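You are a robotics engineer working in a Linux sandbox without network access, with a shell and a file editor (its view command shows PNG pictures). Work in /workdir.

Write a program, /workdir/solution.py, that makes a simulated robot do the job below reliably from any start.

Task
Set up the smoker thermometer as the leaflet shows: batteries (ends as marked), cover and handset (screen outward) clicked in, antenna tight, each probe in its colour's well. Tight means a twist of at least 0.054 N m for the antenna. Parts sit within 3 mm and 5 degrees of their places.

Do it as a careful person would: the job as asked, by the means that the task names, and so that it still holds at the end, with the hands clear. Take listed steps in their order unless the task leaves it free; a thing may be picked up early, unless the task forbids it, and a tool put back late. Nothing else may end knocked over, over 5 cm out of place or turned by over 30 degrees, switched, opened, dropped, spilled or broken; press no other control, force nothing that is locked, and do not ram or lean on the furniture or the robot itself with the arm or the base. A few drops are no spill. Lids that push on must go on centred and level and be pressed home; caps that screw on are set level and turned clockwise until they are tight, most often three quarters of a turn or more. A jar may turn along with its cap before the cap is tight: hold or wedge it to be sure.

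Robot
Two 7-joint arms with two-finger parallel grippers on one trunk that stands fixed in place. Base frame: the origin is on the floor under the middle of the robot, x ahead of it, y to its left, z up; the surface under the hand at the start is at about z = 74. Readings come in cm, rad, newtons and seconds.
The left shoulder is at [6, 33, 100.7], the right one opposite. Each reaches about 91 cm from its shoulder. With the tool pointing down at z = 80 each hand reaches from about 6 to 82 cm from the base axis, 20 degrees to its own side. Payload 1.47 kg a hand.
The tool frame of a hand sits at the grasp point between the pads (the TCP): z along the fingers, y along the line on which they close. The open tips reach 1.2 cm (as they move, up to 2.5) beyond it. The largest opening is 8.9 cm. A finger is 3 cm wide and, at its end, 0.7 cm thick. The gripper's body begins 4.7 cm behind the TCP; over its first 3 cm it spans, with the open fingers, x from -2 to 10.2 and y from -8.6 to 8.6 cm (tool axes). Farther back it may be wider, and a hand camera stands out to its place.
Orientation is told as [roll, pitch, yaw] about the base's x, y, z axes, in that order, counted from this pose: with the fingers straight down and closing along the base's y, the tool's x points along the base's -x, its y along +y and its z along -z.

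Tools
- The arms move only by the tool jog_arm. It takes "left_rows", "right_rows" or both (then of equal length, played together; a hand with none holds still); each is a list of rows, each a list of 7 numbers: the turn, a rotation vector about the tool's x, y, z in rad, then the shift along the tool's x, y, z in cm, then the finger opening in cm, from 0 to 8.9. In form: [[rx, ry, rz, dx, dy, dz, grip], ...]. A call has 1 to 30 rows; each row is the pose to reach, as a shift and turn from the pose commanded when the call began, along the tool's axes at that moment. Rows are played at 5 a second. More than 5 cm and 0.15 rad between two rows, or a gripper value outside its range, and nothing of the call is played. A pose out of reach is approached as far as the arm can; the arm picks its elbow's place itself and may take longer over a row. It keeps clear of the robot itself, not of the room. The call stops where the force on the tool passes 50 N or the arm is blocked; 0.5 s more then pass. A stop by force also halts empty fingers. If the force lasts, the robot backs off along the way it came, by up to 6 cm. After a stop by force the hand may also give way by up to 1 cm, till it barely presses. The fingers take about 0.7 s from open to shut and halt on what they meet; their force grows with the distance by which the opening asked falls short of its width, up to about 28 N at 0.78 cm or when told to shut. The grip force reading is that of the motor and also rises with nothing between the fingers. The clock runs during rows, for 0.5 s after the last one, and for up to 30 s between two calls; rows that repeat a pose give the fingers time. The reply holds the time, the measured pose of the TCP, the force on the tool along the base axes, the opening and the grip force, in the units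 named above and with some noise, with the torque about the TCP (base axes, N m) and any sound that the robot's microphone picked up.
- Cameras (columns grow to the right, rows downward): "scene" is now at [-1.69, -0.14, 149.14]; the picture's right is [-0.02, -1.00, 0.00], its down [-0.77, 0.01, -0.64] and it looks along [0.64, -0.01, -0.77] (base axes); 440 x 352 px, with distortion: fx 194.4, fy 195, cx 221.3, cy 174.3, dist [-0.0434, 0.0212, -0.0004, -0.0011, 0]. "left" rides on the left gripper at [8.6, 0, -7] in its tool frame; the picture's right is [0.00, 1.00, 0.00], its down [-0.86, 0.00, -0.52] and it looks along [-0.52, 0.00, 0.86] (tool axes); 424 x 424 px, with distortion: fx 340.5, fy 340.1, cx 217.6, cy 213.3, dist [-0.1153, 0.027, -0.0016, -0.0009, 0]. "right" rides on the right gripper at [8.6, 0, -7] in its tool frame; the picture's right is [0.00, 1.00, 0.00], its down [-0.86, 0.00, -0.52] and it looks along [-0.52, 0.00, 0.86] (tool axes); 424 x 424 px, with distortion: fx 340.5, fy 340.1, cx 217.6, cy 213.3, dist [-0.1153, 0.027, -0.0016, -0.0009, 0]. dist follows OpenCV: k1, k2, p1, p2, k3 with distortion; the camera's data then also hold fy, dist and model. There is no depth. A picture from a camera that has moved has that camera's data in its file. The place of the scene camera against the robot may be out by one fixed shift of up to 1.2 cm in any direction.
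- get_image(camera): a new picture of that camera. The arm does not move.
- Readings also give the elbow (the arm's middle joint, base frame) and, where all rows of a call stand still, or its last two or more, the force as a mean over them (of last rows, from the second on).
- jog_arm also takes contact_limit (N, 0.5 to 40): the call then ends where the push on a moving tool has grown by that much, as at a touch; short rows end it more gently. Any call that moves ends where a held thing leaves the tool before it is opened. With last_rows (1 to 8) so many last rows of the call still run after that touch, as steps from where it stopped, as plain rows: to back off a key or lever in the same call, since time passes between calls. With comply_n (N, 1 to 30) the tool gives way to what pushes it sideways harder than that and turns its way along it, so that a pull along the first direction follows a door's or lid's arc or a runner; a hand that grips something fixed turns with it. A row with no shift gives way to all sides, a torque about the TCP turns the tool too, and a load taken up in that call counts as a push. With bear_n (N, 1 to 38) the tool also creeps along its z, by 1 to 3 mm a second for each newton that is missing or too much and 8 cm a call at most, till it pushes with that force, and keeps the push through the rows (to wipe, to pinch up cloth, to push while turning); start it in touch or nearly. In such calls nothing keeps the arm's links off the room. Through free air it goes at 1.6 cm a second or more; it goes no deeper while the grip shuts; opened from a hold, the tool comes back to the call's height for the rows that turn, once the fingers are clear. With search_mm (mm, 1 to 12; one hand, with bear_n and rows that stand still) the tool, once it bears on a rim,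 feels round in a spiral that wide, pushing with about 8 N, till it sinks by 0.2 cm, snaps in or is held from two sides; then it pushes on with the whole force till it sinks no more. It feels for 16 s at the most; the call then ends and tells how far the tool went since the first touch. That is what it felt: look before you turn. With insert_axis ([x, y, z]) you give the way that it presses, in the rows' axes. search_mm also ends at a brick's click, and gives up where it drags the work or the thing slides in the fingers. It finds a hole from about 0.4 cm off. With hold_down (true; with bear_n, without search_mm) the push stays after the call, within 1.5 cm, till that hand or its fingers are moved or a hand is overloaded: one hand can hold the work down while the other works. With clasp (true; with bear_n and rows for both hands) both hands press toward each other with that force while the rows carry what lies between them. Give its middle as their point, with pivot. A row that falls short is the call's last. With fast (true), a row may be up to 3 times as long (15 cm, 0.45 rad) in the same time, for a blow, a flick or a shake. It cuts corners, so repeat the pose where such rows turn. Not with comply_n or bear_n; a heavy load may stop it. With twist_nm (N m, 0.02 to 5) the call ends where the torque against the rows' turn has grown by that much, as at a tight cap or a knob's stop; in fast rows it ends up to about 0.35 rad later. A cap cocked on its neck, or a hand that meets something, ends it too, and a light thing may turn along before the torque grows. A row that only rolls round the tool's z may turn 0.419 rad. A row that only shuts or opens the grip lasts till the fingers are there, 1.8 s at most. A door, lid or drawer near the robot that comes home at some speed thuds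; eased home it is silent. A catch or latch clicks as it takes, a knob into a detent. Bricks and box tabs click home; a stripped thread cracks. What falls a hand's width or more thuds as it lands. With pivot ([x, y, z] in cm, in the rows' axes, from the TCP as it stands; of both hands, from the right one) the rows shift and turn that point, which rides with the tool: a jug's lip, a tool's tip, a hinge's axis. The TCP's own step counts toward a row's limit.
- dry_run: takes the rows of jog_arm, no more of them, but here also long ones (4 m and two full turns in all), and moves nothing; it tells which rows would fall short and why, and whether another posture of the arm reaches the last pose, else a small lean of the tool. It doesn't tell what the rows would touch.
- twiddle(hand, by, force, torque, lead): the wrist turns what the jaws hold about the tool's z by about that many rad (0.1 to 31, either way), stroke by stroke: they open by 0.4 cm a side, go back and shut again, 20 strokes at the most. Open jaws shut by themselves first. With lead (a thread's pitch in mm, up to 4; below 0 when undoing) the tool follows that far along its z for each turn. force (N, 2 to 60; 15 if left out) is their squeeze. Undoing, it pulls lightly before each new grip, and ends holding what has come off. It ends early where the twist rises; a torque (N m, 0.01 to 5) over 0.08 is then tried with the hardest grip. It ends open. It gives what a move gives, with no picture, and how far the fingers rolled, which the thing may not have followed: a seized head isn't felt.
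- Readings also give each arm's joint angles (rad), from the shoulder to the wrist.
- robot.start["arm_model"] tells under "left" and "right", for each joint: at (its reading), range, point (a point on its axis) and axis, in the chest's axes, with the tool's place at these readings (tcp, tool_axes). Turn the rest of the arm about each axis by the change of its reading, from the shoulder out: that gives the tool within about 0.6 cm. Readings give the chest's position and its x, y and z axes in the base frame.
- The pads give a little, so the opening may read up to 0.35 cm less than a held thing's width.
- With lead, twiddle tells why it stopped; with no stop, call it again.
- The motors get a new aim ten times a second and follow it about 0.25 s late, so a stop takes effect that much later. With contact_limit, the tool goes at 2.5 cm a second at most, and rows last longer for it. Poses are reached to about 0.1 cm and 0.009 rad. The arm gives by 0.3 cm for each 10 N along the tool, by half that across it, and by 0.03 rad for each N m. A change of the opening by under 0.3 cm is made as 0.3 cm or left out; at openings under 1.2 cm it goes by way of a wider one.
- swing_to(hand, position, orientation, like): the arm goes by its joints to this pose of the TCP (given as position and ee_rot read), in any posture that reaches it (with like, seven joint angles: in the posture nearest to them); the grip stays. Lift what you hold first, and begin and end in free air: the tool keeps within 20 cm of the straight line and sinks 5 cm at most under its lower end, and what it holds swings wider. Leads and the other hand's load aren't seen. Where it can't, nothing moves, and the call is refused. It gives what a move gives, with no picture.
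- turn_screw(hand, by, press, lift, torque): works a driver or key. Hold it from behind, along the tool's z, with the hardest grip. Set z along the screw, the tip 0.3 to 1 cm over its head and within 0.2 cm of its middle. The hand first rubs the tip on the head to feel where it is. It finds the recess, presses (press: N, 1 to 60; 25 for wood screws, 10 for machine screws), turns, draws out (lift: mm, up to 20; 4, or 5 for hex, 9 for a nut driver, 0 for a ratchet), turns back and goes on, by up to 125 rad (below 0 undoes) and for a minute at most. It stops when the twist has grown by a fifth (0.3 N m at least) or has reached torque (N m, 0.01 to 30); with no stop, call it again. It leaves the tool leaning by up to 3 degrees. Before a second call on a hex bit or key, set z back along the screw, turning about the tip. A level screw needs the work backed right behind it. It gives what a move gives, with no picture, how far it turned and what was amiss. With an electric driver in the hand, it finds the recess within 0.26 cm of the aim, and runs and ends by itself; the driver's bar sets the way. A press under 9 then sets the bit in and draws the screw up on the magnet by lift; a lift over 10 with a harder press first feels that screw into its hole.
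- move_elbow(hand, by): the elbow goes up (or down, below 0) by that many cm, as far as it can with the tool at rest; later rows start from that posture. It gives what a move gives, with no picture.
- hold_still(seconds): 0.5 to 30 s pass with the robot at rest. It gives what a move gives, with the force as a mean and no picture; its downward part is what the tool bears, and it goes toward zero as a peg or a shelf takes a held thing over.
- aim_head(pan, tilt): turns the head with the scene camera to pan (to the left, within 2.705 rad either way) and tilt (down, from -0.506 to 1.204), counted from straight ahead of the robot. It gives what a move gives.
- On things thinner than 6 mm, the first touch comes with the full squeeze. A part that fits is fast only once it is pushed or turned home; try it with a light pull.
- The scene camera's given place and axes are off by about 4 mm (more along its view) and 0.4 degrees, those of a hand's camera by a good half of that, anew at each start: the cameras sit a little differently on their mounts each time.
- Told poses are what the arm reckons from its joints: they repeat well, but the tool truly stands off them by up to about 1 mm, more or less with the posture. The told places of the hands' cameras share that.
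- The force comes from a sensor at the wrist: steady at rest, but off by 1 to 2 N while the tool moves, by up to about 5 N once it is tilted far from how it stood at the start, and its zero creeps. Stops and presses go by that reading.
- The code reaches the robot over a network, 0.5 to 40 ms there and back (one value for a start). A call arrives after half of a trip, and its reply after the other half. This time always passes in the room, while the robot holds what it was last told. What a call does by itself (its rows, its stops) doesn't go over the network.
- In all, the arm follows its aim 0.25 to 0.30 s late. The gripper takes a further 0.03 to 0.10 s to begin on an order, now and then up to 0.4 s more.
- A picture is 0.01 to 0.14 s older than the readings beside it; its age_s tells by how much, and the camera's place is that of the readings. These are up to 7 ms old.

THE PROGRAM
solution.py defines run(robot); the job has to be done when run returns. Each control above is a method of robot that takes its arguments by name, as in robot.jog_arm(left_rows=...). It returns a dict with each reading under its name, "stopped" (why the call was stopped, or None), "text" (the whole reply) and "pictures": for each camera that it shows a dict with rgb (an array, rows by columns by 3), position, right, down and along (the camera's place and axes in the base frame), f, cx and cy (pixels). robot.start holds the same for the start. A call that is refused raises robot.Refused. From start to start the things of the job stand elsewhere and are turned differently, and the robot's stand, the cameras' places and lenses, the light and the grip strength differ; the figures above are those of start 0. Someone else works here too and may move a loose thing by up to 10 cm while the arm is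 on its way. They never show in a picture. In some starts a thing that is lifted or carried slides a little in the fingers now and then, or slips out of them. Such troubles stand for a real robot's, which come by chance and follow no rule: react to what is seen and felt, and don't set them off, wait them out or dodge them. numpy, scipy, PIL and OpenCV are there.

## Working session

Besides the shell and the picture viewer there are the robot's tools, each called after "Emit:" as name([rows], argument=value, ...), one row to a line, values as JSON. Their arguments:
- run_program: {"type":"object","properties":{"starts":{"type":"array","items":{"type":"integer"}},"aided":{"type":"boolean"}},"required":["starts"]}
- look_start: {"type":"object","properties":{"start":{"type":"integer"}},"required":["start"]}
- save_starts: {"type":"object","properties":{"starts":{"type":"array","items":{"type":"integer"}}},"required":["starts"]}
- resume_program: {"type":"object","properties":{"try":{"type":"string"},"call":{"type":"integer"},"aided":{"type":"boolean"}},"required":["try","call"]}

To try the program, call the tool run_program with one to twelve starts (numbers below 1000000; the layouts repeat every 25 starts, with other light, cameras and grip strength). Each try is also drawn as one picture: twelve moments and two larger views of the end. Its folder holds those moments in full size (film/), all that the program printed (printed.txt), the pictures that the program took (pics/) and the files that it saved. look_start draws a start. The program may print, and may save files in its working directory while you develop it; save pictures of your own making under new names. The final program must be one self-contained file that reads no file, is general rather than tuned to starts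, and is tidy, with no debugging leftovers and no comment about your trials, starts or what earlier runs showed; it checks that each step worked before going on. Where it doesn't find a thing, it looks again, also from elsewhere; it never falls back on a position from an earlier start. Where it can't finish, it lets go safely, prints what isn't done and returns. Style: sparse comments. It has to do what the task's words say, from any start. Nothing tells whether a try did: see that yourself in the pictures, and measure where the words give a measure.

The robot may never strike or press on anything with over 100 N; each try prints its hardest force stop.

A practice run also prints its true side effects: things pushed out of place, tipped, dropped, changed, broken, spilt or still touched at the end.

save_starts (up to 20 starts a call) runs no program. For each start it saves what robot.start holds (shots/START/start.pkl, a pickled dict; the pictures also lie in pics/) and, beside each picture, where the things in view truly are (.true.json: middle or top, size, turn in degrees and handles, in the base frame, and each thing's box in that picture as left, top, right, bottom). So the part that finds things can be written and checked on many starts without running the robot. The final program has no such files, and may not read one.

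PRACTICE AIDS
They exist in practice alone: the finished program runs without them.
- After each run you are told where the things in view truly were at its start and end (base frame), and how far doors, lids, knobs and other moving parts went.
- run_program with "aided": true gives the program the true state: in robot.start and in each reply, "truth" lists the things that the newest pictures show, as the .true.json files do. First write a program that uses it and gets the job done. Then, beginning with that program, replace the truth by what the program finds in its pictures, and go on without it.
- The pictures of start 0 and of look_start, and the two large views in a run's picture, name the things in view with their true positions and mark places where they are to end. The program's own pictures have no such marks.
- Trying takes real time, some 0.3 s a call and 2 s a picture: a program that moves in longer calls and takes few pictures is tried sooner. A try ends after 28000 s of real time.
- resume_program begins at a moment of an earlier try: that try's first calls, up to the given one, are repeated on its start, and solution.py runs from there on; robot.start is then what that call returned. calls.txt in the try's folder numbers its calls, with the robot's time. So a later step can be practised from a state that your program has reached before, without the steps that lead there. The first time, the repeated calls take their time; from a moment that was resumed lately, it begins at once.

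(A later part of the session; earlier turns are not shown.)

```bash
cd /workdir && cat src/h_planning.py
```

```text
# ---------------------------------------------------------------- planning

Choice = namedtuple('Choice', 'cost arm grasp tool', defaults=(None, None, None))
NO_CHOICE = Choice(np.inf)
SHUT = Grasp(None, 0.0, 0.0, 0)
HANDOVER_COST, DETOUR_COST = 5, 14
NUDGE_GAP = 0.6


def cheapest(choices):
    return min(choices, key=lambda c: c.cost, default=NO_CHOICE)


class Planner(World):
    """Chooses arms, grasps and tool poses."""

    def best_tool(self, arm, grasp, tools, way, around, bound=np.inf, watched=None, margin=GRAZE):
        """The cheapest of the tool poses at which the fingers have room to open, shut and go that way."""
        ranked = []
        for T in tools[tools[:, 2, 2] < -0.45]:
            slack = min(arm.chain.slack(T), arm.chain.slack(shift(way) @ T))
            if slack > 0.9:
                effort = angle_between(T, arm.aim) / 6 + distance(T, arm.aim) / 100
                ranked.append((lean(T) / 0.35 + 0.6 * max(0, 3.5 - slack) + effort, T))
        best, hand = Choice(bound), gripper(grasp.opening, grasp.width)
        for cost, T in sorted(ranked, key=lambda r: r[0]):
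            if cost > best.cost:
                break
            if gap(moved(T, hand), self.floors, 0.5) < 0.05 or gap(moved(T, hand), around, 0.5) < margin:
                continue
            passed = [shift(u * way) @ T for u in np.linspace(0, 1, 3 + int(np.linalg.norm(way[:2]) / 2))]
            passed += [P @ shift(-4 * Z) for P in (passed[0], passed[-1])]
            room = gap(np.vstack([moved(P, hand) for P in passed]), around, 2.5)
            cost += 0.5 / (max(room, 0) + 0.15) + 30 * max(-room, 0)
            if watched is not None:
                cost += 2 * hidden(watched, (shift(way) @ T @ arm.camera)[:3, 3], around).mean()
            if room > margin and cost < best.cost and self.can_take(arm, T):
                best = Choice(cost, arm, grasp, T)
        return best if best.arm else NO_CHOICE

    @staticmethod
    def can_take(arm, T):
        q = arm.chain.posture(T)
        return q is not None and abs(q[6]) < arm.chain.high[6] - 0.15

    def plan_seat(self, arm, part, grasp, bound=np.inf):
        """The tool pose at which a part, held with this grasp, has gone into its place."""
        entered, rise = raised(self.dock @ part.seat, part.entry), max(part.rim - part.entry + 1.5, 4)
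        tools, watched = entered @ np.array(part.turns) @ grasp.tool, apply(raised(entered, rise), [part.middle])
        return self.best_tool(arm, grasp._replace(opening=grasp.width + 0.5), tools, rise * Z, self.solids(part),
                              bound, watched)

    def takers(self, arm, part):
        """The grasps with which an arm can seat a part, the cheapest first."""
        seats = [(g, self.plan_seat(arm, part, g)) for g in part.grasps if g.opening > g.width + 1.5]
        return sorted((Choice(grasp.cost + seat.cost, arm, grasp) for grasp, seat in seats if seat.arm),
                      key=lambda c: c.cost)

    @staticmethod
    def fit_together(giving, taking):
        """Whether two hands can hold a part at once, and either can open."""
        between = inv(giving.tool) @ taking.tool
        return gap(gripper(round(min(giving.width + 1.4, OPEN), 1), giving.width),
                   moved(between, gripper(taking.opening, taking.width))) > 0.3

    def clear_height(self, part):
        """How far a part has to be lifted to come free."""
        around = self.solids(part)
        for height in np.arange(3, 14, 0.5):
            if gap(moved(raised(part.place, height), part.shape), around) > 1.4:
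                return height
        return 3

    def plan_pick(self, part, margin, near=None):
        """The best way to pick a part up, with an eye to how it gets to its place; near is an earlier choice."""
        around, rise = self.solids(part), self.clear_height(part) * Z
        best, takers = NO_CHOICE, {}
        for grasp in sorted(part.grasps, key=lambda g: g.cost):
            tools = part.place @ np.array(part.turns) @ grasp.tool
            if near:
                tools = tools[(abs(tools - near.tool) <= (0.25, 0.25, 0.25, 1.3)).all((1, 2))]
            for arm in [near.arm] if near else self.arms:
                pick = self.best_tool(arm, grasp, tools, rise, around, best.cost - grasp.cost - 0.2, margin=margin)
                if not pick.arm:
                    continue
                cost = grasp.cost + pick.cost + sum(2 for T in part.failed if np.allclose(T, pick.tool, atol=0.3))
                onward = min(self.plan_seat(arm, part, grasp, best.cost - cost).cost, DETOUR_COST)
                if part.large and onward > HANDOVER_COST and cost + HANDOVER_COST < best.cost:
                    other = self.other(arm)
                    if other not in takers:
                        takers[other] = self.takers(other, part)
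                    taker = next((c for c in takers[other] if self.fit_together(grasp, c.grasp)), NO_CHOICE)
                    onward = min(onward, HANDOVER_COST + taker.cost / 2)
                best = cheapest([best, pick._replace(cost=cost + onward)])
        return best

    def plan_handover(self, giver, grasp):
        """The other arm's grasp and the giver's pose for passing a part over, or None."""
        taker = self.other(giver)
        toward = unit(taker.chain.shoulder - giver.chain.shoulder)
        for choice in self.takers(taker, giver.part):
            if not self.fit_together(grasp, choice.grasp):
                continue
            a, b = grasp.tool[:3, 2], choice.grasp.tool[:3, 2]
            axes = frame(a - b, a + b + 1e-3 * grasp.tool[:3, 0], giver.part.middle)
            for tilt, x, z in product((0, 20, -20, 45, -45, 90, -90), (41, 36), (14, 20)):
                T = frame(toward, rot(tilt * DEG * Y) @ -Z, (x, 0, TABLE_Z + z)) @ inv(axes)
                ends = ((giver, T @ grasp.tool), (taker, T @ choice.grasp.tool))
                if all(gap(moved(tool, gripper(OPEN)), np.vstack([self.solids(), self.floors])) > 3
                       and self.can_take(arm, tool) and self.can_take(arm, tool @ shift(-7 * Z)) for arm, tool in ends):
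                    return choice.grasp, T @ grasp.tool
        return None

    def plan_show(self, arm):
        """A pose that holds a part out toward the other hand, with the pads level."""
        toward = unit(self.other(arm).chain.shoulder - arm.chain.shoulder)
        poses = [turn(yaw * DEG * Z) @ frame(sense * X, toward, (0, 0, 0)) for yaw in (0, 25, -25) for sense in (1, -1)]
        for T in poses:
            T = shift((42, 0, TABLE_Z + 20) - apply(T @ arm.part.held, arm.part.middle)) @ T
            if self.can_take(arm, T) and gap(arm.solids(T), self.solids()) > 3:
                return T
        raise Trouble(f'no way to show the {arm.part.name}')

    def plan_rest(self, arm, grasp):
        """The tool pose for laying the held part down in the open."""
        part, choices = arm.part, []
        around, grasp = self.solids(), grasp._replace(opening=min(grasp.width + 1.2, OPEN))
        flips = part.flips if part.marks else part.flips[:1]
        for rank, (rest, flip) in enumerate(product(part.rests[:1] if part.round else part.rests, flips)):
            for (x, y), yaw in product(RESTING_PLACES, range(0, 360, 45)):
                T = pose(rot(yaw * DEG * Z) @ rest) @ flip
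                T = shift(apply(self.board, (x, y, -BOARD_THICKNESS)) - apply(T, part.middle) * [1, 1, 0]
                          - apply(T, corners(part.shape))[..., 2].min() * Z) @ T
                cost = abs(y) / 16 + rank + angle_between(T, self.dock @ part.seat) / 3
                if cost < cheapest(choices).cost and gap(moved(T, part.shape), around) > 3.5:
                    choice = self.best_tool(arm, grasp, T @ np.array(part.turns) @ grasp.tool, 4 * Z, around,
                                            cheapest(choices).cost - cost)
                    choices.append(choice._replace(cost=choice.cost + cost))
        return cheapest(choices)

    def plan_poke(self, part, point):
        """The tool pose that has the shut fingertips on the point."""
        tools = []
        for yaw, pitch in product(range(0, 360, 90), (0, 15, -15)):
            R = pointing_down(heading(self.dock) + yaw * DEG, pitch * DEG)
            tools.append(pose(R, point - R @ [-1.4 * np.sign(pitch), 0, tip_reach(0)]))
        return cheapest(self.best_tool(arm, SHUT, np.array(tools), 3 * Z, self.solids(part)) for arm in self.arms)

    @staticmethod
    def fingertips(point, along, lead):
        """Tool poses that have the shut fingertips down at the point, with the edge that is foremost along lead."""
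        across, tips, tools = np.cross(Z, along), np.array(oblong(-1.5, 1.5, -0.7, 0.7, tip_reach(0))), []
        for yaw, pitch, roll in product(range(0, 360, 15), range(-45, 46, 15), range(-30, 31, 10)):
            R = rot(roll * DEG * along) @ rot(-pitch * DEG * across) @ pointing_down(
                np.arctan2(along[1], along[0]) + yaw * DEG)
            Q = tips @ R.T
            front = Q[Q @ lead > (Q @ lead).max() - 0.3]
            breadth = np.ptp(front @ across)
            if breadth > 1.2 if lead[2] else front[:, 2].mean() - Q[:, 2].min() < 0.8 or pitch > 0:
                tools += [pose(R, point + aside * across - np.r_[front.mean(0)[:2], Q[:, 2].min()])
                          for aside in (0, 0.5, -0.5) + (1, -1, 1.3, -1.3) * int(breadth > 2.5)]
        return np.array(tools)

    def nudges(self, part):
        """Groups of a direction and the tool poses for it: pushes from behind, and last drags from on top."""
        P = apply(part.place, corners(part.shape)).reshape(-1, 3)
        own = [unit(a * [1, 1, 0]) for a in part.place[:3, [2] if part.round else [0, 1, 2]].T if abs(a[2]) < 0.3]
        others = [a for a in self.board[:3, :2].T if all(abs(a @ b) < 0.99 for b in own)]
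        for axes in (own, others):
            pushes = []
            for direction in axes + [-a for a in axes]:
                rear = P[P @ direction < (P @ direction).min() + 1.5].mean(0)
                behind = rear + direction * (((P - rear) @ direction).min() - NUDGE_GAP)
                behind[2] = P[:, 2].min() + 0.3
                pushes.append((direction, self.fingertips(behind, direction, direction)))
            yield False, pushes
        if own:
            top = np.r_[apply(part.place, part.middle)[:2], P[:, 2].max()]
            tools = np.vstack([self.fingertips(top + k * own[0], own[0], -Z) for k in (0, 0.6, -0.6)])
            yield True, [(sense * axis, tools) for axis in own + others for sense in (1, -1)]

    def plan_nudge(self, part):
        """A move along the surface that takes a hemmed-in part toward where it can be grasped."""
        start, around = part.place, self.solids(part)
        bulk = part.shape[:1] if isinstance(part, Probe) else part.shape
        for dragging, open_ways in self.nudges(part):
            for length in (1.5, 3, 5, 8, 11, 15, 20):
                for direction, tools in open_ways[:]:
                    rolls = dragging and part.round and abs(direction @ start[:3, 2]) < 0.8
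                    way = (3 if rolls else length + NUDGE_GAP) * direction
                    swept = [moved(shift(u * direction) @ start, bulk) for u in np.arange(length + 0.6)]
                    plan = NO_CHOICE
                    if gap(np.vstack(swept), np.vstack([around, self.floors])) > -0.3:
                        plan = cheapest(self.best_tool(arm, SHUT, tools, way, around) for arm in self.arms)
                    if not plan.arm:
                        open_ways = [w for w in open_ways if w[0] is not direction]
                        continue
                    part.place = shift(length * direction) @ start
                    helps, part.place = self.plan_pick(part, max(part.margin, 0.1)).arm, start
                    if helps:
                        return plan, way, dragging
        return None
```

```bash
cd /workdir && cat src/i_job.py
```

```text
# ---------------------------------------------------------------- the job

HOPS = [[(0, 0), (1, 0), (-1, 0), (0, 1), (0, -1)],
        [(0, 0), (2, 0), (-2, 0), (1, 1), (-1, -1), (1, -1), (-1, 1)],
        [(0, 0), (3, 0), (-3, 0), (0, 2), (0, -2), (2, 1), (-2, -1), (2, -1), (-2, 1)]]
TIGHT_NM = 0.08


class Job(Planner):
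    def present_grasp(self, arm):
        return Grasp(inv(arm.part.held), arm.gripped_width, arm.gripped_width, 0)

    def take(self, arm, part, grasp, tool):
        """Shuts the fingers on a part and checks that they have it."""
        miss = (inv(arm.pose) @ tool)[:3, 3]
        arm.set_grip(0.0)
        self.views = []
        if abs(arm.width - grasp.width + 0.05) > 0.3:
            if arm.width > grasp.width:
                part.keep_clearer()
            arm.set_grip(grasp.opening)
            arm.back_off()
            raise Trouble(f'the fingers missed the {part.name}')
        if part.holder:
            part.holder.part = None
        arm.part, arm.gripped, arm.gripped_width = part, arm.width, grasp.width
        part.holder, part.held, part.faint = arm, shift(miss * [1, 0, 1]) @ inv(grasp.tool), False

    def let_go(self, arm, spare):
        part = arm.part
        part.place, part.views = part.levelled(arm.pose @ part.held), []
        part.holder = arm.part = None
        self.views = []
        arm.set_grip(min(arm.gripped_width + spare, OPEN))
        arm.back_off()

    def hover(self, arm, tool, opening=3.0):
        """Brings the hand to where its camera has a close view of what it is to grasp."""
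        self.make_room(arm)
        for back, rise in ((6, 0), (4.5, 0), (3, 4), (3.5, 0), (0, 6), (4, 8)):
            T = arm.above(tool @ shift(-back * Z), rise, False)
            if gap(moved(T, gripper(opening)), self.obstacles(arm)) > 0.3 and arm.chain.posture(T) is not None:
                arm.set_grip(min(arm.grip, opening))
                arm.travel(T)
                return arm.set_grip(opening)
        raise Trouble('there is no room over the part')

    def confirm(self, part, view):
        """Checks in a close picture that a part still lies where it did, and refines its pose."""
        blocks = self.solids(part)
        T, score = refine(part, part.place, [view], blocks, (12, 8, 4, 2), (0.4, 0.4, 0.08, 0.05, 0.05, 0.1))
        shifted = np.linalg.norm(apply(T, part.middle) - apply(part.place, part.middle))
        if score < 0.45 or shifted > 0.45 or angle_between(T, part.place) > 0.12:
            self.lose(part)
            self.views = []
            raise Trouble(f'the {part.name} is not where it was')
        views = part.views + [view]
        if len(views) > 1:
            T = refine(part, T, views, blocks, (4, 3, 2), (0.3, 0.3, 0.3, 0.1, 0.1, 0.1))[0]
        if len(views) > 1 and part.marks:
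            T = best_flip(part, T, views, blocks, self.floors)[0]
        part.place = settled(part, T, view, blocks, self.floors)

    def close_in(self, arm, tool):
        """Moves in along the fingers, gently; tells whether it got there."""
        arm.line(tool @ shift(-3.5 * Z), step=1, rest=1)
        if arm.touch(arm.exactly(tool @ shift(-1.2 * Z)), 3.5, 0.4) or arm.touch(arm.exactly(tool), 3):
            arm.line(arm.aim @ shift(-0.08 * Z), rest=1)
        return distance(arm.pose, tool) < 0.35

    def nudge(self, part, plan, way, dragging):
        """Pushes or drags a hemmed-in part toward where it can be grasped."""
        arm, before = plan.arm, apply(part.place, part.middle)
        self.hover(arm, plan.tool)
        self.confirm(part, arm.picture())
        arm.set_grip(0.0)
        if self.close_in(arm, shift(apply(part.place, part.middle) - before) @ plan.tool):
            start = arm.aim
            if dragging:
                arm.drag(way)
            else:
                arm.touch(shift(way) @ start, 5, 0.3)
            part.place = shift((arm.aim - start)[:3, 3] * [1, 1, 0] - NUDGE_GAP * unit(way)) @ part.place
            arm.step(0.6 * Z if dragging else -0.4 * unit(way))
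        arm.back_off()
        self.views = []
        self.find(part)

    def lift(self, part, plan):
        arm, rise = plan.arm, self.clear_height(part)
        arm.set_grip(plan.grasp.opening)
        if not self.close_in(arm, plan.tool):
            arm.back_off()
            part.keep_clearer()
            raise Trouble(f'the fingers met something on the way to the {part.name}')
        self.take(arm, part, plan.grasp, plan.tool)
        part.source, part.margin = (part.place, rise), GRAZE
        if arm.touch(raised(arm.aim, rise), 14, 0.5):
            self.let_go(arm, 0.6)
            raise Trouble(f'the {part.name} is caught')

    def pick(self, part):
        """Hovers over the part and takes it with the grasp that a close picture bears out."""
        for _ in range(8):
            plan = self.plan_pick(part, part.margin)
            if not plan.arm:
                nudge = self.plan_nudge(part)
                if nudge:
                    self.nudge(part, *nudge)
                elif part.margin == GRAZE:
                    break
                part.margin = GRAZE
                continue
            try:
                self.hover(plan.arm, plan.tool, max(plan.grasp.opening, 3.0))
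                self.confirm(part, plan.arm.picture())
                close = self.plan_pick(part, part.margin, plan)
                if close.cost < plan.cost + 4:
                    return self.lift(part, close)
            finally:
                if not part.holder:
                    part.failed.append(plan.tool)
        raise Trouble(f'no way to grasp the {part.name}')

    def lay_down(self, arm):
        """Lays the held part down in the open, or else where it came from."""
        part, grasp = arm.part, self.present_grasp(arm)
        plan, rise = self.plan_rest(arm, grasp), 3
        if not plan.arm:
            place, rise = part.source
            plan = self.best_tool(arm, grasp, place @ np.array(part.turns) @ grasp.tool, rise * Z, self.solids())
        if not plan.arm:
            raise Trouble(f'no place to lay the {part.name} down')
        arm.travel(raised(plan.tool, rise + 1))
        arm.lower(rise + 1.4)
        self.let_go(arm, 1.2)

    def examine(self, arm):
        """Shows the held part to the other hand's camera, to learn how it lies in the fingers."""
        part, other = arm.part, self.other(arm)
        arm.travel(self.plan_show(arm))
        views, blocks = [arm.picture()], moved(arm.pose, np.vstack([gripper(OPEN)[:3], fingers(arm.width)]))
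        self.sharing = True
        for _ in range(2):
            T = arm.pose @ part.held
            marks = apply(T, corners(grown(part.shape, 0.15))).reshape(-1, 3)
            for _ in range(2):
                views.append(self.look(apply(T, part.middle), 23, marks, views[1:], [other], part.facing(T)))
            found = slid_pose(part, T, arm.pose, views, blocks)
            part.held = inv(arm.pose) @ found
            if part.facing(T) is None or part.facing(T) @ part.facing(found) > 0:
                break
        self.sharing = False

    def hand_over(self, giver):
        """Passes the part to the other hand; tells whether there was a way to."""
        part, taker = giver.part, self.other(giver)
        for _ in range(3):
            plan = self.plan_handover(giver, self.present_grasp(giver))
            if plan is None:
                return False
            grasp, shown = plan
            giver.travel(shown)
            own = giver.picture()
            self.sharing = True
            taker.set_grip(grasp.opening)
            taker.travel(giver.aim @ part.held @ grasp.tool @ shift(-7 * Z))
            view, blocks = taker.picture(), moved(giver.pose, fingers(giver.width))
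            meant = giver.pose @ part.held
            T, score = refine(part, meant, [own, view], blocks, (12, 8, 4, 2), (0.3, 0.3, 0.3, 0.05, 0.05, 0.05))
            part.held = inv(giver.pose) @ T
            if score > 0.45 and angle_between(T, meant) < 0.3 and self.fit_together(self.present_grasp(giver), grasp):
                break
            self.sharing = False
        else:
            return False
        tool = T @ grasp.tool
        if not self.close_in(taker, tool):
            taker.back_off(7)
            raise Trouble(f'the hands could not meet at the {part.name}')
        self.take(taker, part, grasp, tool)
        giver.set_grip(min(giver.gripped_width + 1.4, OPEN))
        giver.back_off(8)
        self.sharing = False
        return True

    def height(self, part):
        """How far a held part is above its seat."""
        return (part.holder.pose @ part.held)[2, 3] - (self.dock @ part.seat)[2, 3]

    def line_up(self, arm):
        """Holds the part over its place, going by the camera; gives the tool's pose for the place."""
        part = arm.part
        plan = self.plan_seat(arm, part, self.present_grasp(arm))
        for attempt in range(5):
            if not plan.arm:
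                return None
            arm.travel(raised(plan.tool, part.rim - part.entry + 2.2))
            view, meant = arm.picture(), plan.tool
            self.refit_dock(view, moved(view.tool @ part.held, grown(part.shape, 0.5)))
            if part.large and attempt < 3:
                held = held_pose(part, view, self.solids())
                if held is None or distance(held, part.held) > 0.2 or angle_between(held, part.held) > 0.04:
                    self.examine(arm)
                    meant = arm.aim
                else:
                    part.held = held
            plan = self.plan_seat(arm, part, self.present_grasp(arm))
            if plan.arm and distance(plan.tool, meant) < 0.7 and angle_between(plan.tool, meant) < 0.06:
                break
        return plan.tool

    def try_spot(self, arm, tool):
        """Lowers the part from just over the rim till it meets something."""
        part = arm.part
        over = raised(tool, part.rim - part.entry + 0.5)
        arm.line(raised(over, max(arm.aim[2, 3] - over[2, 3], 0)), step=0.6)
        if not arm.touch(over, 3.5, 0.4):
            arm.line(arm.exactly(over), rest=1)
            arm.lower(part.rim - part.entry + 0.9)
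        if part.snug and part.entry + 0.2 < self.height(part) < part.rim + 0.3:
            arm.feel_round()
        for _ in range(3):
            before = self.height(part)
            if not part.entry + 0.25 < before < part.rim - 0.12:
                break
            arm.press(5, before - part.entry)
            if before - self.height(part) < 1:
                break

    def push_home(self, arm):
        """Presses on a part that has gone in; tells False if it turns out to stand on the rim."""
        part = arm.part
        if part.large:
            part.clicked = arm.press(28, self.height(part) + 0.3)
            if not part.clicked and self.height(part) > -0.15:
                return arm.touch(raised(arm.aim, 1), 2.5)
        elif isinstance(part, Antenna):
            arm.press(5, 0.5)
        elif isinstance(part, Probe) and self.height(part) > 0.3:
            arm.press(6, self.height(part))
        return True

    def insert(self, arm):
        """Puts the part into its place, trying round about where it meets the rim."""
        part = arm.part
        inside = (part.entry + min(part.rim, 3)) / 2
        for attempt, hops in enumerate(HOPS):
            if attempt:
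                arm.step(3 * Z, step=1)
                self.examine(arm)
            tool, left, sag = self.line_up(arm), hops[:3] if part.snug else hops[:], 0.0
            if tool is None:
                return False
            along = unit(np.cross(tool[:3, 1], Z))
            while left:
                a, b = 1.2 * part.play * np.array(left.pop(0))
                self.try_spot(arm, shift(a * along + b * np.cross(Z, along) + sag * Z) @ tool)
                if self.height(part) < inside:
                    if self.push_home(arm):
                        return True
                    break
                if not sag and 0.12 < self.height(part) - part.rim < 1.5:
                    left, sag = [hops[0]] + left, self.height(part) - part.rim
                    part.held = inv(arm.pose) @ raised(arm.pose @ part.held, -sag)
                arm.step((part.rim + 0.5 - min(self.height(part), part.rim)) * Z, step=0.4)
        raise Trouble(f'the {part.name} would not go in')

    def bring(self, part):
        """Gets a part from wherever it lies into its place, still held."""
        for _ in range(5):
            if not part.holder:
                if part.place is None or not part.views:
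                    self.find(part)
                self.pick(part)
            if isinstance(part, Handset):
                self.examine(part.holder)
            if self.insert(part.holder):
                return part.holder
            if not (part.large and self.hand_over(part.holder)):
                self.lay_down(part.holder)
        raise Trouble(f'found no way to get the {part.name} to its place')

    def poke(self, part, force):
        """Presses a part home with the shut fingers."""
        seat = self.dock @ part.seat
        top = np.r_[seat[:2, 3], apply(seat, corners(part.shape))[..., 2].max()]
        plan = self.plan_poke(part, top + part.entry * Z)
        if not plan.arm:
            raise Trouble(f'no way to press on the {part.name}')
        arm = plan.arm
        if distance(arm.aim, plan.tool) > 6 or angle_between(arm.aim, plan.tool) > 0.4:
            arm.travel(raised(plan.tool, 3))
        arm.set_grip(0.0)
        arm.line(arm.exactly(raised(plan.tool, 1.2)), step=1, rest=1)
        arm.lower(1.6 + part.entry)
        proud = arm.pose[2, 3] - plan.tool[2, 3] + part.entry
        clicked = proud < part.entry + 0.4 and arm.press(force, proud + 0.3)
        proud = arm.pose[2, 3] - plan.tool[2, 3] + part.entry
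        arm.step(4 * Z, step=1)
        if abs(proud) > (0.45 if clicked else 0.1):
            raise Trouble(f'the {part.name} did not click in')

    def twist(self, arm):
        reply = self.call('hold_still', seconds=0.8)
        return np.array(reply[f'{arm.side}_torque']) @ arm.aim[:3, 2]

    def screw(self, part):
        """Turns the antenna down on its stud till it is tight."""
        part.place = raised(self.dock @ part.seat, part.entry)
        around, axial = self.solids(part), [g for g in part.grasps if g.tool[2, 2] < -0.999]
        plans = [self.best_tool(arm, g._replace(opening=2.2), part.place @ np.array(part.turns) @ g.tool, 3 * Z, around)
                 for arm in self.arms for g in axial]
        plan = cheapest(p._replace(cost=p.cost + p.grasp.cost) for p in plans if p.arm)
        if not plan.arm:
            raise Trouble('no way to turn the antenna')
        arm, before = plan.arm, self.dock
        self.hover(arm, plan.tool)
        view = arm.picture()
        self.refit_dock(view)
        tool, part.place = self.dock @ inv(before) @ plan.tool, self.dock @ inv(before) @ part.place
        self.confirm(part, view)
        if not self.close_in(arm, tool):
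            arm.back_off()
            raise Trouble('the antenna does not stand on its stud')
        arm.line(arm.exactly(tool), rest=1)
        tight = False
        for _ in range(3):
            reply = self.call('twiddle', hand=arm.side, by=31, force=15, torque=0.07, lead=1.1)
            arm.aim, arm.grip = arm.pose, arm.width
            tight = arm.width > 1 and reply['stopped'] and self.tighten(arm)
            if tight or arm.width < 1:
                break
        arm.set_grip(2.6)
        arm.back_off(5.5)
        if not tight:
            raise Trouble('the antenna did not get tight')

    def tighten(self, arm):
        """Turns on with the hardest grip; tells whether the twist got to what is needed."""
        room = arm.chain.high[6] - arm.joints[6] * np.sign(arm.chain.axes[6] @ arm.chain.tool[:3, 2])
        if room < 1.6:
            arm.line(arm.aim @ turn((room - 1.6) * Z))
        idle, twists = self.twist(arm), []
        arm.set_grip(0.0)
        while len(twists) < 10 and sum(twists[-2:]) < 2 * TIGHT_NM and abs(arm.width - 1.25) < 0.35:
            arm.line(arm.aim @ turn(0.1 * Z))
            twists.append(abs(self.twist(arm) - idle))
        arm.set_grip(2.2)
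        return max(twists, default=0) >= TIGHT_NM or (len(twists) > 4 and np.mean(twists[-4:]) > 0.062)

    def near_seat(self, part):
        if part.place is None or part.holder:
            return False
        seat = self.dock @ part.seat
        offset = apply(part.place, part.middle) - apply(seat, part.middle)
        skew = min(angle_between(part.place, seat @ t) for t in part.turns)
        return np.hypot(*offset[:2]) < 0.45 and abs(offset[2] - part.entry / 2) < part.entry / 2 + 0.35 and skew < 0.2

    def seated(self, part):
        """Whether a part is seen in its place, and the right way round."""
        views = []
        for _ in range(2):
            seat = self.dock @ part.seat
            marks = apply(seat, corners(grown(part.shape, 0.15))).reshape(-1, 3)
            views = self.views_of(apply(seat, part.middle), 27, marks[marks[:, 2] > marks[:, 2].max() - 1.4], 2, views,
                                  part.facing(seat))
            for view in views:
                self.refit_dock(view)
            seat, blocks = self.dock @ part.seat, self.solids(part)
            T, score = refine(part, seat, views, blocks, (5, 3, 2), (0.2, 0.2, 0.2, 0.03, 0.03, 0.03))
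            if score > part.proof and np.linalg.norm(apply(T, part.middle) - apply(seat, part.middle)) < 0.35:
                return not isinstance(part, Handset) or np.argmin(
                    [mismatch(part, seat @ flip, views, blocks) for flip in part.flips]) == 0
        return False

    def install(self, part):
        if not part.holder and not part.views:
            self.find(part)
        if part.tone == 'dark' and not self.bare_views:
            self.bare_views = self.dock_views(2)
        part.clicked = False
        if not self.near_seat(part):
            arm = self.bring(part)
            part.clicked &= self.height(part) < 0.4
            self.let_go(arm, 0.5 if isinstance(part, Battery) else 1.0)
        if isinstance(part, Antenna):
            self.screw(part)
        elif not isinstance(part, Probe) and not part.clicked:
            self.poke(part, 28 if part.large else 20)
        part.place, part.done, self.views, self.bare_views = self.dock @ part.seat, True, [], []
        self.bay_open &= not isinstance(part, Cover)

    def free_hand(self, arm):
        if arm.part and arm.width < 0.3:
            self.lose(arm.part)
            arm.set_grip(3.0)
        elif arm.part:
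            arm.gripped = arm.width
            self.lay_down(arm)

    def recover(self, part):
        """Frees the hands and forgets what is no longer sure."""
        self.sharing, self.views = False, []
        if part:
            part.views = []
            for arm in self.arms:
                self.free_hand(arm)
            self.check_dock()

    def insist(self, step, part=None):
        """Does a step, and does it anew after a mishap."""
        trouble = None
        for _ in range(8):
            try:
                if trouble:
                    self.recover(part)
                return step(part) if part else step()
            except Lost:
                raise
            except Trouble as error:
                print(f'{error}; trying again')
                trouble = error
        raise trouble

    def list_parts(self):
        views = [v for v in self.views if np.linalg.norm(v.pose[:3, 3] - self.dock[:3, 3]) < 45]
        batteries = [Battery('battery', frame(-Z, plus_side(views, self.dock, x) * Y, (x, BAY_Y, BAY_FLOOR + 0.7)),
                             (-3, 25, 0)) for x in SLOTS]
        cover = Cover('cover', shift([0, BAY_Y, DECK + 0.1]), (-3, 25, 0))
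        antenna = Antenna('antenna', shift(STUD), (8.5, 17.5, 6))
        antenna.stands = [shift([8.5, 17.5, 0])]
        probes = [Probe(colour) for colour in WELLS]
        handset = Handset('handset', shift(POCKET + 3.9 * Z), (-4, -23, 0))
        self.parts = [*batteries, cover, antenna, *probes, handset]
        for part in [*probes, handset, antenna, cover, *batteries]:
            try:
                self.find(part)
            except Lost as error:
                print(f'{error}; looking again when its turn comes')

    def complete(self, parts):
        """Installs the parts and looks them over; whatever is amiss is done again."""
        for _ in range(3):
            while not all(part.done for part in parts):
                left = [part for part in parts if not part.done]
                self.insist(self.install, min(left, key=self.effort) if isinstance(left[0], Battery) else left[0])
            amiss = [part for part in parts if not self.insist(self.seated, part)]
            if not amiss:
                return
            for part in amiss:
                print(f'the {part.name} is not in its place')
                part.done, part.views = False, []
        raise Trouble('a part does not stay in its place')

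    def effort(self, part):
        return np.inf if part.place is None else self.plan_pick(part, part.margin).cost

    def work(self):
        self.insist(self.survey)
        self.list_parts()
        self.complete(self.parts[:len(SLOTS)])
        self.complete(self.parts[len(SLOTS):])

    def set_down(self, arm):
        """Lets go of a held part on whatever lies right below it."""
        if arm.part:
            arm.lower(arm.aim[2, 3] - TABLE_Z)
            self.let_go(arm, 1.2)

    def withdraw(self, arm):
        self.sharing = True
        if distance(arm.aim, arm.home) > 1:
            arm.travel(arm.home)

    def finish(self):
        """Leaves both hands empty and clear of the work."""
        for step, arm in product((self.free_hand, self.set_down, self.withdraw, self.withdraw), self.arms):
            try:
                step(arm)
            except Trouble as error:
                print(error)


def run(robot):
    job = Job(robot)
    try:
        job.work()
    except Trouble as error:
        left = [part.name for part in job.parts if not part.done] or ['the last check' if job.parts else 'everything']
        print(f'Stopped: {error}. Not done: {", ".join(left)}.')
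    finally:
        job.finish()
```

```bash
cd /workdir && cat dev/t35.py; cat dev/lib.py; cat dev/f.sh; cat tr.sh; ls runs | tail -14
```

```text
from lib import *
def relief(part,T,view,blocks):
    eye=apply(inv(T),view.pose[:3,3])
    if eye[2]<0: T=T@part.flips[1]
    free=~view.paint(blocks)
    log=np.log(cv2.GaussianBlur(view.rgb.mean(2),(0,0),0.1*view.focal[0]/np.linalg.norm(eye))+6)
    slope=np.hypot(*np.gradient(log))
    tab=view.hull(apply(T,corners(grown(part.shape[1:2],0.2))[0]))
    plate=view.hull(apply(T,oblong(-3.3,3.3,-2.2,2.2,0.1)))&free
    a,b=plate&tab,plate&~tab
    if a.sum()<60 or b.sum()<60: return None
    return np.percentile(slope[a],88),np.percentile(slope[b],75),a.sum(),unit(eye)[2],np.linalg.norm(eye)
rows=pickle.load(open('relief.pkl','rb'));out=[];cur=None
for run,n,side,*_ in rows:
    if run!=cur: V,J=replay(run,25);part=J.parts[3];cur=run
    v=V[n];c=v.data;name,place,held,s=c['parts'][3];T=c['T']@held if side else place
    F,score=refine(part,T,[v],boxes(),(4,2),(.2,.2,.02,.01,.01,.02))
    r=relief(part,F,v,boxes())
    if r: out.append((run,n,side,*r))
R=np.array([r[3:] for r in out]);ratio=R[:,0]/R[:,1]
print(len(R),np.percentile(ratio,[0,1,3,10,30,50,90]))
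for k in np.argsort(ratio)[:12]: print(out[k][:3],R[k].round(3),ratio[k].round(2))
print('seen by the other hand')
for f in sorted(glob.glob('/workdir/runs/04[236]_*/log.pkl')+glob.glob('/workdir/runs/03[2-8]_*/log.pkl')):
    run=f.split('/')[-2];log=pickle.load(open(f,'rb'))
    if len(log)<30 or 'parts' not in log[0]: continue
    ns=[n for n,c in enumerate(log) if c['parts'] and c['parts'][3][3] and c['parts'][3][3]!=c['side']]
    if not ns: continue
    V,J=replay(run,25);part=J.parts[3]
    for n in ns:
        k=max(i for i in range(n) if log[i]['side']!=log[n]['side']);T=log[k]['T']@log[n]['parts'][3][2]
        F,score=refine(part,T,[V[n]],boxes(),(12,8,4,2),(.3,.3,.3,.05,.05,.05))
        r=relief(part,F,V[n],moved(log[k]['T'],fingers(log[k]['width'])))
        if r: print(run,n,round(score,2),np.array(r).round(3),round(r[0]/r[1],2))
import pickle,glob,sys,time,types
sys.path.insert(0,'/workdir/dev')
for f in sorted(glob.glob('/workdir/src/[a-x]_*.py')): exec(compile(open(f).read(),f,'exec'))
from cam0 import save
np.set_printoptions(suppress=True,linewidth=170,precision=3)
LENS=pose(np.c_[Y,np.cross([-.517,0,.856],Y),unit(np.array([-.517,0,.856]))],[8.6,0,-7]);LENS[:3,1]=unit(LENS[:3,1])
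class FakeArm:
    def __init__(s,side): s.side=side;s.camera=LENS;s.gains=np.ones(3);s.width=8.9
def load(run,src='cam'):
    log=pickle.load(open(glob.glob(f'/workdir/runs/*{run}/log.pkl')[-1],'rb'));arms={k:FakeArm(k) for k in('left','right')};V={}
    for i,c in enumerate(log):
        a=arms[c['side']];a.width=c['width'];a.pose=c['T'];v=View(c,a);v.truth=c.get('truth');v.name=c['name'];v.data=c
        V[c['name']]=V[i]=v
    return V,arms
def true_dock(V):
    for v in V.values():
        for t in v.truth:
            if t['name']=='thermometer dock': return pose(rot((t['yaw']+90)*DEG*Z),[*t['centre'][:2],75.2])
def overlay(v,items,scale=2,crop=None,gamma=.65):
    m=cv2.resize((255*(np.clip(v.rgb,0,255)/255.)**gamma).astype('u1'),None,fx=scale,fy=scale,interpolation=cv2.INTER_CUBIC)
    for body,T,blocks in items:
        C=inv(v.pose)@T;E=outline(v,body,C,moved(inv(v.pose),blocks))
        if not len(E): continue
        uv=v.pixels(apply(C,E[:,0]));tg,n,w=trace(v,v.rgb,E,C,2)
        for p,e,k in zip(uv,np.linalg.norm(tg-uv,axis=1),w): cv2.circle(m,tuple(((p+.5)*scale*4-2).astype(int)),5,(255,0,255) if k==0 else (0,255,255) if e<.6 else (0,0,255),-1,cv2.LINE_AA,2)
    if crop is not None:
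        c,r=crop;c=np.clip(c,r,424-r);m=m[int((c[1]-r)*scale):int((c[1]+r)*scale),int((c[0]-r)*scale):int((c[0]+r)*scale)].copy()
    return m
RUNS=[f.split('/')[-2][3:] for f in sorted(glob.glob('/workdir/runs/02[2-4]*/log.pkl'))]
def ready(run):
    V,arms=load(run,'T');cal=pickle.load(open('/workdir/dev/cal.pkl','rb'))
    for s,a in arms.items(): m,g,T=cal[run,s];a.camera=LENS@pose(rot(m[3:]),m[:3]);a.gains=g*.7;a.dock=T
    th={}
    for v in V.values():
        for t in v.truth: th[t['name'],tuple(t['centre'])]=t
    return V,arms,list(th.values())
def crop(v,P,r,scale,items=(),gamma=.8): return overlay(v,items,scale,(v.project(np.array(P,float)),r),gamma)
class _A: pass
class _Rb: pass
def replay(run,n):
    """views of a run, and a Job as it stood at picture n"""
    log=pickle.load(open(glob.glob(f'/workdir/runs/*{run}/log.pkl')[-1],'rb'));V=[]
    r=_Rb();r.start=pickle.load(open('/workdir/shots/%d/start.pkl'%(int(run.split('start')[1])%25),'rb'));J=Job(r)
    c=log[n];J.dock,J.board,J.leaflet=c['dock'],c['board'],c['leaflet']
    A={}
    for c in log:
        a=A.setdefault(c['side'],_A());a.side,a.width,a.pose,a.camera,a.gains=c['side'],c['width'],c['T'],c['camera'],c['gains']
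        v=View(c,a);v.data=c;v.truth=c['truth'];V.append(v)
    for a in J.arms:
        a.aim=a.home
        if a.side in A: a.camera=A[a.side].camera
    if log[n]['parts']:
        f=J.find;J.find=lambda p:None;J.views=V[:8];J.list_parts();J.find=f
        for p,(name,place,held,side) in zip(J.parts,log[n]['parts']): p.place,p.held=place,held
    return V,J
f () 
{ 
    grep -v "^ *[0-9.]* *\. \|picture" runs/$1/trace.txt | sed -e 's/  */ /g; s/\[ /[/g; s/ \]/]/g' | awk -v a=$2 -v b=$3 '$1>=a && $1<=b' | cut -c1-${4:-170}
}
# tr.sh run t0 t1 [width]
awk -v a=$2 -v b=$3 '$1>=a && $1<=b' /workdir/runs/*$1/trace.txt | sed -e 's/  */ /g; s/\[ /[/g; s/ \]/]/g; s/jog_arm //; s/-0\.\([] ]\)/0\1/g; s/\([0-9]\)\.\([] ]\)/\1\2/g' | cut -c1-${4:-150}
044_start237
045_start237
046_start250
046_start251
046_start252
046_start253
046_start254
046_start255
046_start256
046_start257
046_start258
046_start259
046_start260
046_start261
```

```bash
cd /workdir && cat runs/046_start250/printed.txt | head -30; grep -n "no free way" runs/046_start250/trace.txt | head
```

```text
the battery slipped; trying again
the cover slipped; trying again
the antenna slipped; trying again
found no free way for the arm; trying again
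found no free way for the arm; trying again
found no free way for the arm; trying again
found no free way for the arm; trying again
found no free way for the arm; trying again
found no free way for the arm; trying again
found no free way for the arm; trying again
Stopped: found no free way for the arm. Not done: antenna, red probe, yellow probe, green probe, blue probe, handset.
t 663 cpu 131 pics 80 calls 341
542: 435.9    !line_up Trouble('found no free way for the arm')
543: 435.9   !insert Trouble('found no free way for the arm')
544: 435.9  !bring Trouble('found no free way for the arm')
545: 435.9 !install Trouble('found no free way for the arm')
591: 472.0    !line_up Trouble('found no free way for the arm')
592: 472.0   !insert Trouble('found no free way for the arm')
593: 472.0  !bring Trouble('found no free way for the arm')
594: 472.0 !install Trouble('found no free way for the arm')
640: 507.3    !line_up Trouble('found no free way for the arm')
641: 507.3   !insert Trouble('found no free way for the arm')
```

```bash
cd /workdir && sh tr.sh 046_start250 395 473 190
```

```text
 395.6 . swing_to l p[39.26 -3.9 81.26] w1.81 F[0.1 0.3 0] 
 397.8 . l 8 2.5 p[39.28 -3.9 79.84] w1.81 F[0.1 0.4 0] 
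 399.1 . l 4 3.5 p[39.28 -3.94 78.05] w1.81 F[0.3 0.4 0] 
 400.7 . l 7 2.5 p[39.28 -3.97 77.52] w1.77 F[0.2 0.3 -0.2] stopped in row 5 (left hand): the force on the tool changed by as much as was asked; the commanded pose now lies on the row's line
 401.9 . l 4 2.5 p[39.29 -3.93 77.43] w1.77 F[0.2 0.1 0.2] stopped in row 3 (left hand): the force on the tool changed by as much as was asked; the commanded pose now lies on the row's line,
 401.9 >let_go left 1.20
 402.8 . l 1 p[39.29 -3.93 77.42] w3.00 F[0.3 0.2 0] 
 404.1 . l 4 p[39.25 -3.67 82] w3.00 F[-0.1 0.5 0.2] 
 404.1 >find antenna
 404.1 >inspect antenna [39.28 -0.56 75] [T([39.29 -4.45 75.21] x[0 -0.05 -1] z[0 1 -0.05])]
 406.1 . swing_to l p[39.34 -5.87 91.48] w3.00 F[0.2 -0.1 -0.6] 
 407.3 . l 1 p[39.29 -5.87 91.51] w8.87 F[0.1 0.2 -0.1] 
 407.3 picture 53 left
 411.5 . swing_to l p[30.02 40.94 108.66] w8.87 F[0.5 0.6 -0.1] 
 414.4 . swing_to r p[47.25 -0.42 90.64] w8.87 F[-0.1 0 -0.2] 
 414.4 picture 54 right
 414.4 <inspect True T([39.95 -4.58 75.02] x[0 -0.05 -1] z[-0.03 1 -0.05])
 414.4 <find None T([39.95 -4.58 75.02] x[0 -0.05 -1] z[-0.03 1 -0.05])
 414.4 >pick antenna
 414.4 <plan_pick Choice(7.5 right T([39.8 0.58 77.25] x[-0.03 0.84 -0.54] z[0.02 -0.54 -0.84]) open 2.9) 
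 414.4 >hover right T([39.8 0.58 77.25] x[-0.03 0.84 -0.54] z[0.02 -0.54 -0.84]) 3.00
 424.8 . r 1 p[47.22 -0.27 90.66] w2.96 F[-0.1 -0.1 -0.4] 
 426.7 . swing_to r p[39.72 3.84 82.26] w2.96 F[0.1 -0.1 -0.4] 
 426.7 picture 55 right
 426.7 >confirm antenna view55
 426.7 <confirm None T([39.95 -4.59 74.9] x[0 0 -1] z[-0.03 1 0])
 426.7 <plan_pick Choice(7.2 right T([39.79 0.45 77.39] x[-0.03 0.87 -0.5] z[0.02 -0.5 -0.87]) open 2.9) 
 428.0 . r 1 p[39.7 3.84 82.28] w2.96 F[0 -0.1 -0.4] 
 428.0 >close_in right T([39.79 0.45 77.39] x[-0.03 0.87 -0.5] z[0.02 -0.5 -0.87])
 429.3 . r 4 p[39.71 2.17 80.45] w2.96 F[0 0 -0.4] 
 431.1 . r 6 3.5 p[39.84 1.1 78.42] w2.96 F[-0.1 0 -0.2] 
 433.0 . r 7 3 p[39.76 0.47 77.35] w2.96 F[0 0.1 -0.2] 
 433.0 <close_in True 
 433.0 >take right antenna grasp T([39.79 0.45 77.39] x[-0.03 0.87 -0.5] z[0.02 -0.5 -0.87])
 434.2 . r 1 p[39.79 0.45 77.34] w1.27 F[-0.1 -0.1 -0.3] 
 435.9 . r 6 14 p[39.76 0.44 80.4] w1.27 F[0 -0.1 -0.6] 
 435.9 >insert right
 435.9 >line_up right
 435.9 !line_up Trouble('found no free way for the arm')
 435.9 !insert Trouble('found no free way for the arm')
 435.9 !bring Trouble('found no free way for the arm')
 435.9 !install Trouble('found no free way for the arm')
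 435.9 >recover antenna
 435.9 >lay_down right
 435.9 <plan_rest Choice(2.6 right T([39.2 0.74 77.21] x[0 0.84 -0.54] z[0 -0.54 -0.84]) open 2.5) 
 438.2 . r 3 p[39.18 0.79 81.18] w1.27 F[0.1 -0.1 -0.8] 
 440.3 . r 8 2.5 p[39.22 0.7 79.79] w1.27 F[0 0.1 -0.4] 
 441.7 . r 4 3.5 p[39.22 0.71 77.99] w1.27 F[0 -0.1 -0.4] 
 443.3 . r 7 2.5 p[39.22 0.73 77.41] w1.27 F[-0.1 0 0] stopped in row 5 (right hand): the force on the tool changed by as much as was asked; the commanded pose now lies on the row's line, as
 444.2 . r 4 2.5 p[39.22 0.73 77.4] w1.27 F[-0.2 -0.1 0.1] stopped in row 2 (right hand): the force on the tool changed by as much as was asked; the commanded pose now lies on the row's line
 444.2 >let_go right 1.20
 445.2 . r 1 p[39.22 0.73 77.4] w2.43 F[0 -0.1 -0.3] 
 446.5 . r 4 p[39.14 3.16 81.19] w2.43 F[-0.2 0 -0.5] 
 448.3 . swing_to r p[56.13 -3.2 98.55] w2.43 F[-0.3 0.3 -0.4] 
 449.6 . r 1 p[56.12 -3.17 98.66] w8.87 F[-0.4 0.2 -0.3] 
 449.6 picture 56 right
 449.6 <refit_dock None T([59.19 -0.55 75.2] x[1 0 0] z[0 0 1])
 449.6 >install antenna
 449.6 >find antenna
 449.6 >inspect antenna [39.21 -0.56 75.01] [T([39.22 -4.46 75.22] x[0 -0.05 -1] z[0 1 -0.05])]
 451.6 . swing_to r p[36.26 -5.12 91.65] w8.87 F[-0.1 0.2 -0.2] 
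 451.6 picture 57 right
 453.9 . swing_to r p[42.97 6.46 90.65] w8.87 F[-0.2 0 -0.4] 
 453.9 picture 58 right
 453.9 <inspect True T([39.22 -4.48 74.95] x[0 -0.05 -1] z[0 1 -0.05])
 453.9 <find None T([39.22 -4.48 74.95] x[0 -0.05 -1] z[0 1 -0.05])
 453.9 >bring antenna
 453.9 >pick antenna
 453.9 <plan_pick Choice(7.4 right T([39.19 0.69 77.18] x[0 0.84 -0.54] z[0 -0.54 -0.84]) open 2.9) 
 453.9 >hover right T([39.19 0.69 77.18] x[0 0.84 -0.54] z[0 -0.54 -0.84]) 3.00
 462.0 . r 1 p[42.95 6.45 90.66] w3.04 F[-0.2 0 -0.3] 
 463.1 . swing_to r p[39.12 4 82.15] w3.04 F[0.1 0.1 -0.5] 
 463.1 picture 59 right
 463.1 >confirm antenna view59
 463.1 <confirm None T([39.23 -4.49 74.9] x[0 0 -1] z[0 1 0])
 463.1 <plan_pick Choice(7.2 right T([39.21 0.55 77.39] x[0 0.87 -0.5] z[0 -0.5 -0.87]) open 2.9) 
 464.2 . r 1 p[39.16 3.99 82.17] w3.04 F[0 -0.2 -0.2] 
 464.2 >close_in right T([39.21 0.55 77.39] x[0 0.87 -0.5] z[0 -0.5 -0.87])
 465.6 . r 4 p[39.25 2.32 80.47] w3.04 F[-0.1 0 -0.2] 
 467.4 . r 6 3.5 p[39.17 1.08 78.38] w3.04 F[-0.1 0.2 -0.2] 
 469.1 . r 6 3 p[39.15 0.56 77.43] w3.04 F[-0.1 -0.2 -0.3] 
 469.1 <close_in True 
 469.1 >take right antenna grasp T([39.21 0.55 77.39] x[0 0.87 -0.5] z[0 -0.5 -0.87])
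 470.2 . r 1 p[39.15 0.57 77.43] w1.27 F[0 0 -0.3] 
 472.0 . r 6 14 p[39.21 0.57 80.4] w1.27 F[0 -0.1 -0.5] 
 472.0 >insert right
 472.0 >line_up right
 472.0 !line_up Trouble('found no free way for the arm')
 472.0 !insert Trouble('found no free way for the arm')
 472.0 !bring Trouble('found no free way for the arm')
 472.0 !install Trouble('found no free way for the arm')
 472.0 >recover antenna
 472.0 >lay_down right
 472.0 <plan_rest Choice(2.6 right T([39.2 0.74 77.29] x[0 0.84 -0.54] z[0 -0.54 -0.84]) open 2.5) 
```

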